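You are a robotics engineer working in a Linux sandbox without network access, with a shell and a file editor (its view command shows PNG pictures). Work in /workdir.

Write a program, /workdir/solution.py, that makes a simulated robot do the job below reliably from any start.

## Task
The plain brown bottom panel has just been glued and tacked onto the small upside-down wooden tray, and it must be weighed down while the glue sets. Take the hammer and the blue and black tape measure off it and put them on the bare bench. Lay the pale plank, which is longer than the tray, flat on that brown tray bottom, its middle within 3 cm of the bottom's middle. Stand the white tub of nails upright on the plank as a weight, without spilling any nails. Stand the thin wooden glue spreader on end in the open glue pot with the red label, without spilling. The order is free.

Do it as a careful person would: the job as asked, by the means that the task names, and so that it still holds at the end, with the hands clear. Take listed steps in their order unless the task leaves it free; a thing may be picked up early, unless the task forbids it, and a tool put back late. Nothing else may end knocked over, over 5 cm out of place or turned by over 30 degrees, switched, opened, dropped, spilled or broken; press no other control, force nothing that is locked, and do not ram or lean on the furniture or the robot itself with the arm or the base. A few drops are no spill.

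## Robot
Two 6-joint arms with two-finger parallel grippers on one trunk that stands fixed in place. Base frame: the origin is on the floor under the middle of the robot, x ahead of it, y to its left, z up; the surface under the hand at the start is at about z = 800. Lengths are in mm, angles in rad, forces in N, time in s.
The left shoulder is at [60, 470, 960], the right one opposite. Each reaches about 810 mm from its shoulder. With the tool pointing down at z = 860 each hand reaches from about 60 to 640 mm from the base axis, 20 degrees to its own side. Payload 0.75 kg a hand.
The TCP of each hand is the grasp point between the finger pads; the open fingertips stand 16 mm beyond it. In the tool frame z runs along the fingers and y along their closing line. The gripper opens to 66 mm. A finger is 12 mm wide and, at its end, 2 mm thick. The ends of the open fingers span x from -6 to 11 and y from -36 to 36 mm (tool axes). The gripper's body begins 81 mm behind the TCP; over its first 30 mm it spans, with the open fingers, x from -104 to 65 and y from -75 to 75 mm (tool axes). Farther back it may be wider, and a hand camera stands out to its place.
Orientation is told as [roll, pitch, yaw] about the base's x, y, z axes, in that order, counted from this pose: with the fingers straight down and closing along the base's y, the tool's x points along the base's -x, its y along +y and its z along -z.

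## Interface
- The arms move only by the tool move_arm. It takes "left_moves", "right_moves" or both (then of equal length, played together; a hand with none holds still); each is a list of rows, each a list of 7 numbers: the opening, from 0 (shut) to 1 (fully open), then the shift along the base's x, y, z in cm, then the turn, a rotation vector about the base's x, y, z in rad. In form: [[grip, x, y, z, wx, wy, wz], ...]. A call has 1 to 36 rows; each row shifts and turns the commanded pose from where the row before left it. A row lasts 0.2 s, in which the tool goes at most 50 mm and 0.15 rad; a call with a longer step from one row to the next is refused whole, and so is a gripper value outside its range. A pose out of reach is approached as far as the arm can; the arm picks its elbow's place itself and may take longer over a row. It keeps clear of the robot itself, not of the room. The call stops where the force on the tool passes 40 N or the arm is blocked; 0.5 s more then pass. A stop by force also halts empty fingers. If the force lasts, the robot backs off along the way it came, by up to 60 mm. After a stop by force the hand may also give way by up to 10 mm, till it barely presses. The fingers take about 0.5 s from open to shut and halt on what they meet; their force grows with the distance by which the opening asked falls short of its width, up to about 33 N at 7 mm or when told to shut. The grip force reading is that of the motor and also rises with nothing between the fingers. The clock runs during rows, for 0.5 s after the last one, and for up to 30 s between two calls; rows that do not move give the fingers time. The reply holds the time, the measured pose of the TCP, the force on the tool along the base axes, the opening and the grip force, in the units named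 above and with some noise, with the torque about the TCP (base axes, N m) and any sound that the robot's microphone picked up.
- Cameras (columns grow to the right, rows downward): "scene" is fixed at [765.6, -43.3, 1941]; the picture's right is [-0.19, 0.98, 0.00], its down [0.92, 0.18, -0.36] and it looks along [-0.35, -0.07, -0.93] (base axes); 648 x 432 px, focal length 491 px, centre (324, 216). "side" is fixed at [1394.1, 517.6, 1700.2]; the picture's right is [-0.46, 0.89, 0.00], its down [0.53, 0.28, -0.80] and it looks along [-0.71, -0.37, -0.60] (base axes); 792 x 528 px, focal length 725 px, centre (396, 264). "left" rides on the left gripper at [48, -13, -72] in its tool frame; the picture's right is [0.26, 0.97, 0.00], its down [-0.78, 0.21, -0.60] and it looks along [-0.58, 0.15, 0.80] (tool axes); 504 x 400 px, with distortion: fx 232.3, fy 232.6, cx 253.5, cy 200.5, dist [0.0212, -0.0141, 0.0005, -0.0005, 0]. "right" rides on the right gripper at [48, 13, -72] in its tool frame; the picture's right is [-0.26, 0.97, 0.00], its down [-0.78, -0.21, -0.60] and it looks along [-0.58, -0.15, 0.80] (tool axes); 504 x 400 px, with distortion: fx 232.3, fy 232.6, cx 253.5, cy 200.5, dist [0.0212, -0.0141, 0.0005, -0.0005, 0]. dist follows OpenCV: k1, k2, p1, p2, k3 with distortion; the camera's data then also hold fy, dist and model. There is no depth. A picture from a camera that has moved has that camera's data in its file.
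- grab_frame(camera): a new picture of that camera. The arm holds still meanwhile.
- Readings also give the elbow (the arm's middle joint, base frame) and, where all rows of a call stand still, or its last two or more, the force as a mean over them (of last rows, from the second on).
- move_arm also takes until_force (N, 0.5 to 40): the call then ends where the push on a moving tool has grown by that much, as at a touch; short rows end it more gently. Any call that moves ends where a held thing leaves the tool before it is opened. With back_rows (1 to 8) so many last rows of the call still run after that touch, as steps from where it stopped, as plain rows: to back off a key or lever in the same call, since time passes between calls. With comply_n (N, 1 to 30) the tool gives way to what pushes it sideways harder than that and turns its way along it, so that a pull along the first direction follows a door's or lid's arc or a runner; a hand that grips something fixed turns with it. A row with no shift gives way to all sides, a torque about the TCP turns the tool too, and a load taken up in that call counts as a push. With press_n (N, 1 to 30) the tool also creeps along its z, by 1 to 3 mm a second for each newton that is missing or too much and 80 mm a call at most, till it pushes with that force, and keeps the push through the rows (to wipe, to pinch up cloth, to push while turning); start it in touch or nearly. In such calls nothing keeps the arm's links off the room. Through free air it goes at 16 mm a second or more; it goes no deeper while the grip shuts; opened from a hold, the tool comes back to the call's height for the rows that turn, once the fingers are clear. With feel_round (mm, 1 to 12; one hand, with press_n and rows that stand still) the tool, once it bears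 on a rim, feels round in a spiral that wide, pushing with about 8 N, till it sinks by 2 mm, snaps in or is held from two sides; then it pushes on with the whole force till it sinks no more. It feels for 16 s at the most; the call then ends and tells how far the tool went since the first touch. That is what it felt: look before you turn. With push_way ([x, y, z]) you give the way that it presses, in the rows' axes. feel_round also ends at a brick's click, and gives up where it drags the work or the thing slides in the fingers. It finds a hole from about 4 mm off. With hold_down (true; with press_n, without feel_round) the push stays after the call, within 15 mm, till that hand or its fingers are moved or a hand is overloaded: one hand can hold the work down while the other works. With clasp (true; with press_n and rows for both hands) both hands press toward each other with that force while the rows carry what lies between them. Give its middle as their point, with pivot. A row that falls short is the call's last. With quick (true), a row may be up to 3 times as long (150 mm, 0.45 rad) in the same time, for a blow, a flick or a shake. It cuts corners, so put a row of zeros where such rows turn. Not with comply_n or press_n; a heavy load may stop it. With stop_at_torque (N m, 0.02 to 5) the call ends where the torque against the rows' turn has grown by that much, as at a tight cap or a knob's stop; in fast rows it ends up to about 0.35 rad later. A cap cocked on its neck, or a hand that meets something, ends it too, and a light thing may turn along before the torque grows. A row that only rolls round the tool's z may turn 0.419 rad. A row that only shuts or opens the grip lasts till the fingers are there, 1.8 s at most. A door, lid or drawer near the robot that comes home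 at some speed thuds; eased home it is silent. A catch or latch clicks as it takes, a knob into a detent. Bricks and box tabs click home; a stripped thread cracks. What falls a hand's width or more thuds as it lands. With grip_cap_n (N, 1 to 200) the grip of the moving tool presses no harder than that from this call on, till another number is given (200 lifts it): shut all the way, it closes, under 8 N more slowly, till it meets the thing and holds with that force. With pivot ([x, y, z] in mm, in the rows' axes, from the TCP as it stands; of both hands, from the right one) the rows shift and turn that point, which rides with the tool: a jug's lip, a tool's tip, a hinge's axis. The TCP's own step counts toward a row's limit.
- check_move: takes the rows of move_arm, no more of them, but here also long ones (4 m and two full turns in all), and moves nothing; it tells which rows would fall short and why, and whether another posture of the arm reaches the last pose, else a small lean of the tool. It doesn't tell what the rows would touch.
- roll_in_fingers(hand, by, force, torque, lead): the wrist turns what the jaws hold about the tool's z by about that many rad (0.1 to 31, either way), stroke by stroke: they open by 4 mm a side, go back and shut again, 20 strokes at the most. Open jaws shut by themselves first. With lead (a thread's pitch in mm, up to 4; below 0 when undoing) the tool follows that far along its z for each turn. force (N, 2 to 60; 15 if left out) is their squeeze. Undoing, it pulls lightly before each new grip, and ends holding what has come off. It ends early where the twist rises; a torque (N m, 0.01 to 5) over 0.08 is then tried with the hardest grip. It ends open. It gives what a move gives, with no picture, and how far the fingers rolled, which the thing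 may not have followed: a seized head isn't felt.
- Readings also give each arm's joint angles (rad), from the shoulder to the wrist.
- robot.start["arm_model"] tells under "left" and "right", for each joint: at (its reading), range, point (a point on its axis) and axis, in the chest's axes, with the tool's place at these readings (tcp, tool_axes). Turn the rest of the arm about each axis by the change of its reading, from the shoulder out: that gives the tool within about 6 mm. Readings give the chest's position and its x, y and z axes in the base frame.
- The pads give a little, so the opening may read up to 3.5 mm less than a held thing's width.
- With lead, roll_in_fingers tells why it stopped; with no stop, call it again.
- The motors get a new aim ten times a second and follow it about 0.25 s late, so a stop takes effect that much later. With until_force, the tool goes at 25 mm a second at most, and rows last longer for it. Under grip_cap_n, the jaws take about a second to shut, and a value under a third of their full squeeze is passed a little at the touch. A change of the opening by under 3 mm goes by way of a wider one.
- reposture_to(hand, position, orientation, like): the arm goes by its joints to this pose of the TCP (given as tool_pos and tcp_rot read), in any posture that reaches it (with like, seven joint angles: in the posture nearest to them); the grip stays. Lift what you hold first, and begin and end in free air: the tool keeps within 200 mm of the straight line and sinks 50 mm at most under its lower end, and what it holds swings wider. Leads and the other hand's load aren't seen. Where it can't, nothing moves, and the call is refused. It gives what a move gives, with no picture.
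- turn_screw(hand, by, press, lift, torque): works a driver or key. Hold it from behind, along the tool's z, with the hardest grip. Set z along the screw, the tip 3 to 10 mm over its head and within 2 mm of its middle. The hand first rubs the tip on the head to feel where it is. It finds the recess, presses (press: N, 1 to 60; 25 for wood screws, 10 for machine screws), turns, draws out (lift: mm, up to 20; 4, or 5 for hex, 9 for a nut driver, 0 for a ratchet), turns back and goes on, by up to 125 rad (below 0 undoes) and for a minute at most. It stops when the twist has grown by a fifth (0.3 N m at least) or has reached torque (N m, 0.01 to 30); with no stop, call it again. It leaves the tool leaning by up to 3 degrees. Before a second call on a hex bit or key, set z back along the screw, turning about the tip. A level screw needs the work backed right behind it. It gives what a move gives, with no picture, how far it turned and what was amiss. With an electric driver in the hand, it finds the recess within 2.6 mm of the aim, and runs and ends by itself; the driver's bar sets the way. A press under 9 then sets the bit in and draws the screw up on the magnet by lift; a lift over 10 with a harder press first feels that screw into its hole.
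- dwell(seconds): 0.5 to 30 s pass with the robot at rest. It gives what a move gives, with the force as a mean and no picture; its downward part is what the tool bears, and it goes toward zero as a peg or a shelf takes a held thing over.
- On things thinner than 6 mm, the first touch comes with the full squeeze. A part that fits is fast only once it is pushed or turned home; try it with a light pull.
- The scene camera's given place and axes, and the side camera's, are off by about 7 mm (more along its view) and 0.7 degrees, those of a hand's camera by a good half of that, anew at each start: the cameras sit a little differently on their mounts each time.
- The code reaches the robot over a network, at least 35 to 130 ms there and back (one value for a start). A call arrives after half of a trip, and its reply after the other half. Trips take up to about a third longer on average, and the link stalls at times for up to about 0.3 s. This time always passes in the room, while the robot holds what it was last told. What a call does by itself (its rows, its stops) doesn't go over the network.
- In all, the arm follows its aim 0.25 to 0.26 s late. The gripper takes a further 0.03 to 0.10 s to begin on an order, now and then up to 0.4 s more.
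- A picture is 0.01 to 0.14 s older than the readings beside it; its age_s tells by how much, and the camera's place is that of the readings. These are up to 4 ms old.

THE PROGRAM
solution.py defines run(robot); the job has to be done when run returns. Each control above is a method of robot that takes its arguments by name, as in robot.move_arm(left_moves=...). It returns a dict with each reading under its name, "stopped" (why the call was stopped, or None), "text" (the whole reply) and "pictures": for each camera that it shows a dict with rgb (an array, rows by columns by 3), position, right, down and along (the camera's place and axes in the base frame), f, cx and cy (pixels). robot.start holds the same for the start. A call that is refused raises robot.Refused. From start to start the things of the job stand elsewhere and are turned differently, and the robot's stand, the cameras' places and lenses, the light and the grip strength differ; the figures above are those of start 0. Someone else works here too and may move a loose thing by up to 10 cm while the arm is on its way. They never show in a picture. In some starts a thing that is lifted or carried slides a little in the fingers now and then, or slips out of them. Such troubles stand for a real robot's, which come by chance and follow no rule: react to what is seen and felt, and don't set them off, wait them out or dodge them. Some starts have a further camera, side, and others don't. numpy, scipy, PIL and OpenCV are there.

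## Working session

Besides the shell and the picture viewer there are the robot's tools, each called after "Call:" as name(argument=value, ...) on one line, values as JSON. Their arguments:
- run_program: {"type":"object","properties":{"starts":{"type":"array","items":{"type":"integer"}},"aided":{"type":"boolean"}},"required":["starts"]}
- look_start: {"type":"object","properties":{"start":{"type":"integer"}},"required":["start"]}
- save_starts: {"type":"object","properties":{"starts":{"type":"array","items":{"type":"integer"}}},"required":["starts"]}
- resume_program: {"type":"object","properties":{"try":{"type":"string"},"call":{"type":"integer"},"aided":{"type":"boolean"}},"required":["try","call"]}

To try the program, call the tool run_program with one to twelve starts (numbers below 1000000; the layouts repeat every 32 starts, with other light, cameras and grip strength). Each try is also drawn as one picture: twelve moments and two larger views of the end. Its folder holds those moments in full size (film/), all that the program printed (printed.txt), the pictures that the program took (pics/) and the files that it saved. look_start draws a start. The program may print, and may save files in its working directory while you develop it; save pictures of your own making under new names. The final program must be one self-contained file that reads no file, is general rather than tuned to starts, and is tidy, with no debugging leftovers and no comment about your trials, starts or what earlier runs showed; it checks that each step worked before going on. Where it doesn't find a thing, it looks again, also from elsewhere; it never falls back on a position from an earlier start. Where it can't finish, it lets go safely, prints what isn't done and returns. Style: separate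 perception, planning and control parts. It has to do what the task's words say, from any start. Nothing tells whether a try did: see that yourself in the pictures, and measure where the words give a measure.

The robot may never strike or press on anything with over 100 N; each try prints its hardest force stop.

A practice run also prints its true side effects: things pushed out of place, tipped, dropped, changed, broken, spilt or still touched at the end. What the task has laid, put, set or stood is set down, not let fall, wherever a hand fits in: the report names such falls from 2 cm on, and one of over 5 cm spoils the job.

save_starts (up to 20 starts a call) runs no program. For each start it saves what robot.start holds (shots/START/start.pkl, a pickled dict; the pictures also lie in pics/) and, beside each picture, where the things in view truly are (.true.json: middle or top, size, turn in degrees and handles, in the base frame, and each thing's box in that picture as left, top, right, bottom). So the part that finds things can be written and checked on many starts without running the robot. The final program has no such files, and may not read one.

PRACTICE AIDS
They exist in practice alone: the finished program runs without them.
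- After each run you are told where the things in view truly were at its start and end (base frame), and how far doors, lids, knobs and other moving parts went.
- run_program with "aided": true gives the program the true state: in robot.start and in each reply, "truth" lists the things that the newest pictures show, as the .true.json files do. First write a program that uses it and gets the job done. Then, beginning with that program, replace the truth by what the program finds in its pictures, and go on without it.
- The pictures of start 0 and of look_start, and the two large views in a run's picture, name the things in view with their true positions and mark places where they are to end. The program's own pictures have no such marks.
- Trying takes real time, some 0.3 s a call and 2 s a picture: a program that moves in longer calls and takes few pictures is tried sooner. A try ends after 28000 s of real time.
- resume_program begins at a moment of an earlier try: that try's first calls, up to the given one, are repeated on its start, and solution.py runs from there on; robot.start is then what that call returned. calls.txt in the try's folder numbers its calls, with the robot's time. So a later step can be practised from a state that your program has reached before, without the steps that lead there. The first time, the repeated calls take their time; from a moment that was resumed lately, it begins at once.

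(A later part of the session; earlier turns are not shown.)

Call:
run_program(starts=[70016,70053,70090,70127,70164,70201,70238,70275,70312,70349,70386])

```text
start 70016: the program ran to its end; ended at 749 s after 420 calls; force stops 0; side effects: none; picture: runs/042_start70016/film.png
truly, at the start (base frame, mm): tape measure middle [504.0, -19.0, 885.0], turned -85.0 degrees; concrete bench top [980.0, 60.0, 800.0], turned 90.0 degrees; hammer middle [585.0, 4.0, 863.0], turned 90.0 degrees; plank middle [389.0, -35.0, 810.0], turned 90.0 degrees; tray bottom middle [560.0, 52.0, 849.0], turned 90.0 degrees; nail tub middle [466.0, 278.0, 827.0], turned -29.0 degrees; glue spreader middle [492.0, 459.0, 805.0], turned -22.0 degrees; glue pot top [313.0, 256.0, 804.0], turned 158.0 degrees; sanding block middle [360.0, -570.0, 815.0], turned 98.0 degrees; tray frame middle [530.0, -635.0, 823.0], turned 94.0 degrees; glue pot middle [313.0, 256.0, 858.0], turned 158.0 degrees; long slat middle [495.0, -910.0, 806.0], turned 88.0 degrees; short slat middle [350.0, -950.0, 806.0], turned 86.0 degrees; short slat middle [420.0, -955.0, 806.0], turned 93.0 degrees; long slat middle [570.0, -915.0, 806.0], turned 92.0 degrees; dry leaf middle [705.0, -572.0, 803.0], turned 33.0 degrees
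truly, at the end (base frame, mm): tape measure middle [417.0, -294.0, 833.0], turned -85.0 degrees; hammer middle [660.0, 284.0, 811.0], turned 120.0 degrees; plank middle [560.0, 49.0, 862.0], turned 89.0 degrees; tray bottom middle [560.0, 52.0, 849.0], turned 90.0 degrees; nail tub middle [559.0, 50.0, 899.0], turned -17.0 degrees; glue spreader middle [327.0, 245.0, 897.0], turned -33.0 degrees; timber block middle [400.0, 800.0, 822.0], turned 95.0 degrees; short slat middle [350.0, -950.0, 806.0], turned 86.0 degrees; sanding block middle [360.0, -570.0, 815.0], turned 98.0 degrees
Not where it was: plank
Setback: the glue spreader slipped out of the fingers
Not where it was: glue spreader
Setback: the glue spreader has swung in the fingers
Setback: the glue spreader has swung in the fingers
Setback: the glue spreader has swung in the fingers

start 70053: the program ran to its end; ended at 439 s after 243 calls; force stops 1, the hardest at 40 N; side effects: none; picture: runs/042_start70053/film.png
truly, at the start (base frame, mm): tape measure middle [460.0, -66.0, 885.0], turned 90.0 degrees; concrete bench top [930.0, 110.0, 800.0], turned 90.0 degrees; hammer middle [535.0, -54.0, 863.0], turned 90.0 degrees; plank middle [342.0, -161.0, 810.0], turned 90.0 degrees; tray bottom middle [510.0, -6.0, 849.0], turned 90.0 degrees; nail tub middle [552.0, 254.0, 827.0], turned -152.0 degrees; glue spreader middle [484.0, 438.0, 805.0], turned 43.0 degrees; glue pot top [319.0, 146.0, 804.0], turned -89.0 degrees; glue pot middle [319.0, 146.0, 858.0], turned -89.0 degrees; tray frame middle [480.0, -585.0, 823.0], turned 94.0 degrees; sanding block middle [310.0, -520.0, 815.0], turned 98.0 degrees; long slat middle [445.0, -860.0, 806.0], turned 88.0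 degrees; short slat middle [300.0, -900.0, 806.0], turned 86.0 degrees; short slat middle [370.0, -905.0, 806.0], turned 93.0 degrees; long slat middle [520.0, -865.0, 806.0], turned 92.0 degrees; tray frame middle [510.0, -6.0, 823.0], turned 90.0 degrees
truly, at the end (base frame, mm): tape measure middle [529.0, -302.0, 833.0], turned 91.0 degrees; concrete bench top [930.0, 110.0, 800.0], turned 90.0 degrees; hammer middle [444.0, -313.0, 811.0], turned 81.0 degrees; plank middle [512.0, -6.0, 862.0], turned 82.0 degrees; tray bottom middle [510.0, -6.0, 849.0], turned 90.0 degrees; nail tub middle [515.0, -9.0, 899.0], turned 171.0 degrees; glue spreader middle [304.0, 156.0, 897.0], turned 142.0 degrees; glue pot top [319.0, 146.0, 804.0], turned -89.0 degrees; timber block middle [350.0, 850.0, 822.0], turned 95.0 degrees; short slat middle [300.0, -900.0, 806.0], turned 86.0 degrees; short slat middle [370.0, -905.0, 806.0], turned 93.0 degrees; sanding block middle [310.0, -520.0, 815.0], turned 98.0 degrees
Setback: the right arm stopped in row 4 (right hand): the force on the tool passed its limit at 40 N (the readings are from after the stop); the commanded pose is now the measured one
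Not where it was: plank
Not where it was: plank

start 70090: the program ran to its end; ended at 464 s after 265 calls; force stops 0; side effects: none; picture: runs/042_start70090/film.png
truly, at the start (base frame, mm): tape measure middle [412.0, -100.0, 885.0], turned 90.0 degrees; concrete bench top [930.0, 10.0, 800.0], turned 90.0 degrees; hammer middle [487.0, -88.0, 863.0], turned 90.0 degrees; plank middle [271.0, -151.0, 810.0], turned 90.0 degrees; tray bottom middle [462.0, -40.0, 849.0], turned 90.0 degrees; nail tub middle [488.0, 174.0, 827.0], turned -11.0 degrees; glue spreader middle [365.0, 348.0, 805.0], turned -142.0 degrees; glue pot top [311.0, 205.0, 804.0], turned -142.0 degrees; glue pot middle [311.0, 205.0, 858.0], turned -142.0 degrees; tray frame middle [462.0, -40.0, 823.0], turned 90.0 degrees
truly, at the end (base frame, mm): tape measure middle [537.0, -264.0, 833.0], turned 76.0 degrees; hammer middle [409.0, -363.0, 811.0], turned 90.0 degrees; plank middle [465.0, -41.0, 862.0], turned 90.0 degrees; tray bottom middle [462.0, -40.0, 849.0], turned 90.0 degrees; nail tub middle [461.0, -40.0, 899.0], turned -22.0 degrees; glue spreader middle [312.0, 188.0, 898.0], turned -76.0 degrees; glue pot top [311.0, 205.0, 804.0], turned -142.0 degrees; sanding block middle [310.0, -620.0, 815.0], turned 98.0 degrees; short slat middle [300.0, -1000.0, 806.0], turned 86.0 degrees

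start 70127: the program ran to its end; ended at 547 s after 318 calls; force stops 0; side effects: none; picture: runs/042_start70127/film.png
truly, at the start (base frame, mm): tape measure middle [510.0, -176.0, 885.0], turned 90.0 degrees; concrete bench top [980.0, 60.0, 800.0], turned 90.0 degrees; hammer middle [585.0, -164.0, 863.0], turned 90.0 degrees; plank middle [330.0, -156.0, 810.0], turned 90.0 degrees; tray bottom middle [560.0, -116.0, 849.0], turned 90.0 degrees; nail tub middle [609.0, 106.0, 827.0], turned -152.0 degrees; glue spreader middle [506.0, 379.0, 805.0], turned -89.0 degrees; glue pot top [335.0, 197.0, 804.0], turned -116.0 degrees; glue pot middle [335.0, 197.0, 858.0], turned -116.0 degrees; tray frame middle [560.0, -116.0, 823.0], turned 90.0 degrees
truly, at the end (base frame, mm): tape measure middle [562.0, -401.0, 833.0], turned 91.0 degrees; concrete bench top [980.0, 60.0, 800.0], turned 90.0 degrees; hammer middle [408.0, -388.0, 811.0], turned 45.0 degrees; plank middle [562.0, -119.0, 862.0], turned 89.0 degrees; tray bottom middle [560.0, -116.0, 849.0], turned 90.0 degrees; nail tub middle [563.0, -116.0, 899.0], turned 149.0 degrees; glue spreader middle [337.0, 215.0, 897.0], turned 80.0 degrees; glue pot top [335.0, 197.0, 804.0], turned -116.0 degrees; sanding block middle [360.0, -570.0, 815.0], turned 98.0 degrees

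start 70164: the program ran to its end; ended at 402 s after 231 calls; force stops 0; side effects: none; picture: runs/042_start70164/film.png
truly, at the start (base frame, mm): tape measure middle [450.0, -133.0, 885.0], turned 93.0 degrees; concrete bench top [930.0, 60.0, 800.0], turned 90.0 degrees; hammer middle [535.0, -114.0, 863.0], turned 90.0 degrees; plank middle [286.0, -109.0, 810.0], turned 90.0 degrees; tray bottom middle [510.0, -66.0, 849.0], turned 90.0 degrees; nail tub middle [575.0, 198.0, 827.0], turned -168.0 degrees; glue spreader middle [301.0, 348.0, 805.0], turned 158.0 degrees; glue pot top [269.0, 226.0, 804.0], turned 113.0 degrees; glue pot middle [269.0, 226.0, 858.0], turned 113.0 degrees; sanding block middle [310.0, -570.0, 815.0], turned 98.0 degrees; tray frame middle [480.0, -635.0, 823.0], turned 94.0 degrees; long slat middle [445.0, -910.0, 806.0], turned 88.0 degrees; short slat middle [300.0, -950.0, 806.0], turned 86.0 degrees; short slat middle [370.0, -955.0, 806.0], turned 93.0 degrees; long slat middle [520.0, -915.0, 806.0], turned 92.0 degrees; tray frame middle [510.0, -66.0, 823.0], turned 90.0 degrees
truly, at the end (base frame, mm): tape measure middle [518.0, -296.0, 833.0], turned 94.0 degrees; concrete bench top [930.0, 60.0, 800.0], turned 90.0 degrees; hammer middle [393.0, -339.0, 811.0], turned 84.0 degrees; plank middle [513.0, -64.0, 862.0], turned 89.0 degrees; tray bottom middle [510.0, -66.0, 849.0], turned 90.0 degrees; nail tub middle [515.0, -74.0, 899.0], turned -148.0 degrees; glue spreader middle [260.0, 212.0, 898.0], turned -125.0 degrees; glue pot top [269.0, 226.0, 804.0], turned 113.0 degrees; sanding block middle [310.0, -570.0, 815.0], turned 98.0 degrees; short slat middle [300.0, -950.0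, 806.0], turned 86.0 degrees; short slat middle [370.0, -955.0, 806.0], turned 93.0 degrees

start 70201: the program ran to its end; ended at 518 s after 299 calls; force stops 0; side effects: none; picture: runs/042_start70201/film.png
truly, at the start (base frame, mm): tape measure middle [457.0, -196.0, 885.0], turned 88.0 degrees; concrete bench top [930.0, 60.0, 800.0], turned 90.0 degrees; hammer middle [535.0, -189.0, 863.0], turned 90.0 degrees; plank middle [375.0, -152.0, 810.0], turned 90.0 degrees; tray bottom middle [510.0, -141.0, 849.0], turned 90.0 degrees; nail tub middle [535.0, 97.0, 827.0], turned -174.0 degrees; glue spreader middle [417.0, 150.0, 805.0], turned -97.0 degrees; glue pot top [308.0, 191.0, 804.0], turned -48.0 degrees; glue pot middle [308.0, 191.0, 858.0], turned -48.0 degrees; tray frame middle [510.0, -141.0, 823.0], turned 90.0 degrees
truly, at the end (base frame, mm): tape measure middle [373.0, -409.0, 833.0], turned 88.0 degrees; concrete bench top [930.0, 60.0, 800.0], turned 90.0 degrees; hammer middle [574.0, -462.0, 811.0], turned 120.0 degrees; plank middle [509.0, -139.0, 862.0], turned 90.0 degrees; tray bottom middle [510.0, -141.0, 849.0], turned 90.0 degrees; nail tub middle [516.0, -144.0, 899.0], turned 145.0 degrees; glue spreader middle [321.0, 181.0, 898.0], turned -45.0 degrees; glue pot top [308.0, 191.0, 804.0], turned -48.0 degrees; sanding block middle [310.0, -570.0, 815.0], turned 98.0 degrees; short slat middle [300.0, -950.0, 806.0], turned 86.0 degrees; short slat middle [370.0, -955.0, 806.0], turned 93.0 degrees

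start 70238: the program ran to its end; ended at 574 s after 321 calls; force stops 0; side effects: none; picture: runs/042_start70238/film.png
truly, at the start (base frame, mm): tape measure middle [456.0, -153.0, 885.0], turned 83.0 degrees; concrete bench top [930.0, 110.0, 800.0], turned 90.0 degrees; hammer middle [535.0, -153.0, 863.0], turned 90.0 degrees; plank middle [381.0, -149.0, 810.0], turned 90.0 degrees; tray bottom middle [510.0, -105.0, 849.0], turned 90.0 degrees; nail tub middle [535.0, 104.0, 827.0], turned 97.0 degrees; glue spreader middle [361.0, 408.0, 805.0], turned 14.0 degrees; glue pot top [453.0, 268.0, 804.0], turned 68.0 degrees; glue pot middle [453.0, 268.0, 858.0], turned 68.0 degrees; tray frame middle [510.0, -105.0, 823.0], turned 90.0 degrees; dry leaf middle [618.0, -330.0, 805.0], turned 26.0 degrees; sanding block middle [310.0, -520.0, 815.0], turned 98.0 degrees
truly, at the end (base frame, mm): tape measure middle [553.0, -355.0, 833.0], turned 99.0 degrees; concrete bench top [930.0, 110.0, 800.0], turned 90.0 degrees; hammer middle [366.0, -377.0, 811.0], turned 1.0 degrees; plank middle [511.0, -106.0, 862.0], turned 90.0 degrees; tray bottom middle [510.0, -105.0, 849.0], turned 90.0 degrees; nail tub middle [515.0, -106.0, 899.0], turned 64.0 degrees; glue spreader middle [470.0, 258.0, 906.0], turned -31.0 degrees; glue pot top [453.0, 268.0, 804.0], turned 68.0 degrees; short slat middle [300.0, -900.0, 806.0], turned 86.0 degrees; short slat middle [370.0, -905.0, 806.0], turned 93.0 degrees; sanding block middle [310.0, -520.0, 815.0], turned 98.0 degrees
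Not where it was: plank

start 70275: the program ran to its end; ended at 745 s after 394 calls; force stops 1, the hardest at 40 N; side effects: none; picture: runs/042_start70275/film.png
truly, at the start (base frame, mm): tape measure middle [414.0, -32.0, 885.0], turned 96.0 degrees; concrete bench top [930.0, 60.0, 800.0], turned 90.0 degrees; hammer middle [499.0, -38.0, 863.0], turned 90.0 degrees; plank middle [264.0, 73.0, 810.0], turned 90.0 degrees; tray bottom middle [474.0, 10.0, 849.0], turned 90.0 degrees; nail tub middle [527.0, 264.0, 827.0], turned 78.0 degrees; glue spreader middle [423.0, 532.0, 805.0], turned -91.0 degrees; glue pot top [357.0, 253.0, 804.0], turned -34.0 degrees; tray frame middle [474.0, 10.0, 823.0], turned 90.0 degrees; glue pot middle [357.0, 253.0, 858.0], turned -34.0 degrees
truly, at the end (base frame, mm): tape measure middle [451.0, -243.0, 833.0], turned 96.0 degrees; concrete bench top [930.0, 60.0, 800.0], turned 90.0 degrees; hammer middle [371.0, -267.0, 811.0], turned 94.0 degrees; plank middle [472.0, 10.0, 862.0], turned 104.0 degrees; tray bottom middle [474.0, 10.0, 849.0], turned 90.0 degrees; nail tub middle [474.0, 9.0, 899.0], turned 64.0 degrees; glue spreader middle [352.0, 267.0, 898.0], turned 100.0 degrees; glue pot top [355.0, 251.0, 804.0], turned -31.0 degrees; timber block middle [350.0, 800.0, 822.0], turned 95.0 degrees; short slat middle [300.0, -950.0, 806.0], turned 86.0 degrees; sanding block middle [310.0, -570.0, 815.0], turned 98.0 degrees; short slat middle [370.0, -955.0, 806.0], turned 93.0 degrees
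Setback: the plank slipped out of the fingers
Setback: the glue spreader slipped out of the fingers
Setback: the left arm stopped in row 1 (left hand): the force on the tool passed its limit at 40 N (the readings are from after the stop); the commanded pose is now the measured one
Setback: the fingers missed the glue spreader
Setback: the fingers missed the glue spreader
Setback: the left hand fell short of its aim

start 70312: the program ran to its end; ended at 504 s after 277 calls; force stops 0; side effects: none; picture: runs/042_start70312/film.png
truly, at the start (base frame, mm): tape measure middle [460.0, -157.0, 885.0], turned 90.0 degrees; concrete bench top [930.0, 10.0, 800.0], turned 90.0 degrees; hammer middle [535.0, -145.0, 863.0], turned 90.0 degrees; plank middle [259.0, -214.0, 810.0], turned 90.0 degrees; tray bottom middle [510.0, -97.0, 849.0], turned 90.0 degrees; nail tub middle [542.0, 174.0, 827.0], turned 71.0 degrees; glue spreader middle [390.0, 415.0, 805.0], turned 28.0 degrees; glue pot top [264.0, 205.0, 804.0], turned 153.0 degrees; glue pot middle [264.0, 205.0, 858.0], turned 153.0 degrees; tray frame middle [510.0, -97.0, 823.0], turned 90.0 degrees
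truly, at the end (base frame, mm): tape measure middle [502.0, -378.0, 833.0], turned 90.0 degrees; concrete bench top [930.0, 10.0, 800.0], turned 90.0 degrees; hammer middle [369.0, -371.0, 811.0], turned 80.0 degrees; plank middle [511.0, -99.0, 862.0], turned 90.0 degrees; tray bottom middle [510.0, -97.0, 849.0], turned 90.0 degrees; nail tub middle [514.0, -100.0, 899.0], turned 5.0 degrees; glue spreader middle [261.0, 189.0, 898.0], turned -111.0 degrees; glue pot top [264.0, 205.0, 804.0], turned 153.0 degrees; timber block middle [350.0, 750.0, 822.0], turned 95.0 degrees; sanding block middle [310.0, -620.0, 815.0], turned 98.0 degrees; short slat middle [300.0, -1000.0, 806.0], turned 86.0 degrees

start 70349: the program ran to its end; ended at 527 s after 275 calls; force stops 0; side effects: none; picture: runs/042_start70349/film.png
truly, at the start (base frame, mm): tape measure middle [510.0, -222.0, 885.0], turned 90.0 degrees; concrete bench top [980.0, 10.0, 800.0], turned 90.0 degrees; hammer middle [585.0, -210.0, 863.0], turned 90.0 degrees; plank middle [301.0, -237.0, 810.0], turned 90.0 degrees; tray bottom middle [560.0, -162.0, 849.0], turned 90.0 degrees; nail tub middle [588.0, 92.0, 827.0], turned 97.0 degrees; glue spreader middle [491.0, 399.0, 805.0], turned -73.0 degrees; glue pot top [436.0, 164.0, 804.0], turned -44.0 degrees; glue pot middle [436.0, 164.0, 858.0], turned -44.0 degrees; sanding block middle [360.0, -620.0, 815.0], turned 98.0 degrees; tray frame middle [530.0, -685.0, 823.0], turned 94.0 degrees; short slat middle [350.0, -1000.0, 806.0], turned 86.0 degrees; short slat middle [420.0, -1005.0, 806.0], turned 93.0 degrees; long slat middle [495.0, -960.0, 806.0], turned 88.0 degrees; tray frame middle [560.0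, -162.0, 823.0], turned 90.0 degrees; long slat middle [570.0, -965.0, 806.0], turned 92.0 degrees
truly, at the end (base frame, mm): tape measure middle [538.0, -413.0, 833.0], turned 91.0 degrees; concrete bench top [980.0, 10.0, 800.0], turned 90.0 degrees; hammer middle [408.0, -404.0, 811.0], turned 82.0 degrees; plank middle [564.0, -176.0, 862.0], turned 89.0 degrees; tray bottom middle [560.0, -162.0, 849.0], turned 90.0 degrees; nail tub middle [565.0, -163.0, 899.0], turned 41.0 degrees; glue spreader middle [439.0, 181.0, 898.0], turned 92.0 degrees; glue pot top [436.0, 164.0, 804.0], turned -44.0 degrees; timber block middle [400.0, 750.0, 822.0], turned 95.0 degrees; sanding block middle [360.0, -620.0, 815.0], turned 98.0 degrees; short slat middle [350.0, -1000.0, 806.0], turned 86.0 degrees
Not where it was: plank

start 70386: the program ran to its end; ended at 411 s after 222 calls; force stops 0; side effects: none; picture: runs/042_start70386/film.png
truly, at the start (base frame, mm): tape measure middle [460.0, -154.0, 885.0], turned 90.0 degrees; concrete bench top [930.0, 60.0, 800.0], turned 90.0 degrees; hammer middle [535.0, -142.0, 863.0], turned 90.0 degrees; plank middle [325.0, -76.0, 810.0], turned 90.0 degrees; tray bottom middle [510.0, -94.0, 849.0], turned 90.0 degrees; nail tub middle [560.0, 186.0, 827.0], turned -99.0 degrees; glue spreader middle [339.0, 458.0, 805.0], turned 171.0 degrees; glue pot top [349.0, 197.0, 804.0], turned -171.0 degrees; glue pot middle [349.0, 197.0, 858.0], turned -171.0 degrees; tray frame middle [510.0, -94.0, 823.0], turned 90.0 degrees
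truly, at the end (base frame, mm): tape measure middle [530.0, -365.0, 833.0], turned 90.0 degrees; concrete bench top [930.0, 60.0, 800.0], turned 90.0 degrees; hammer middle [401.0, -390.0, 811.0], turned 83.0 degrees; plank middle [510.0, -94.0, 862.0], turned 89.0 degrees; tray bottom middle [510.0, -94.0, 849.0], turned 90.0 degrees; nail tub middle [508.0, -99.0, 899.0], turned -72.0 degrees; glue spreader middle [356.0, 182.0, 898.0], turned -75.0 degrees; glue pot top [349.0, 197.0, 804.0], turned -171.0 degrees; timber block middle [350.0, 800.0, 822.0], turned 95.0 degrees; sanding block middle [310.0, -570.0, 815.0], turned 98.0 degrees; short slat middle [300.0, -950.0, 806.0], turned 86.0 degrees; short slat middle [370.0, -955.0, 806.0], turned 93.0 degrees
```

```bash
cd /workdir && md5sum solution.py && python3 tools/ends.py 042 && cat tools/ends.py
```

```text
f53ef5f7f7d93a3cb7bfb8a7d3439e50  solution.py
import sys,glob,cv2,numpy as np
ims=[]
for d in sorted(glob.glob(f'/workdir/runs/{sys.argv[1]}_start*')):
    f=cv2.imread(d+'/film.png')[600:1000,20:620]; f=cv2.resize(f,(480,320),interpolation=cv2.INTER_AREA)
    fs=sorted(glob.glob(d+'/film/*'))
    g=cv2.imread([x for x in fs if 'end' not in x][-1]); g=cv2.resize(g,(510,340),interpolation=cv2.INTER_AREA)
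    cv2.putText(g,d.split('start')[1],(5,20),0,0.7,(0,255,255),2); ims.append(g)
while len(ims)%3: ims.append(0*ims[0])
cv2.imwrite('/workdir/view/ends.png',np.vstack([np.hstack(ims[i:i+3]) for i in range(0,len(ims),3)]))
```

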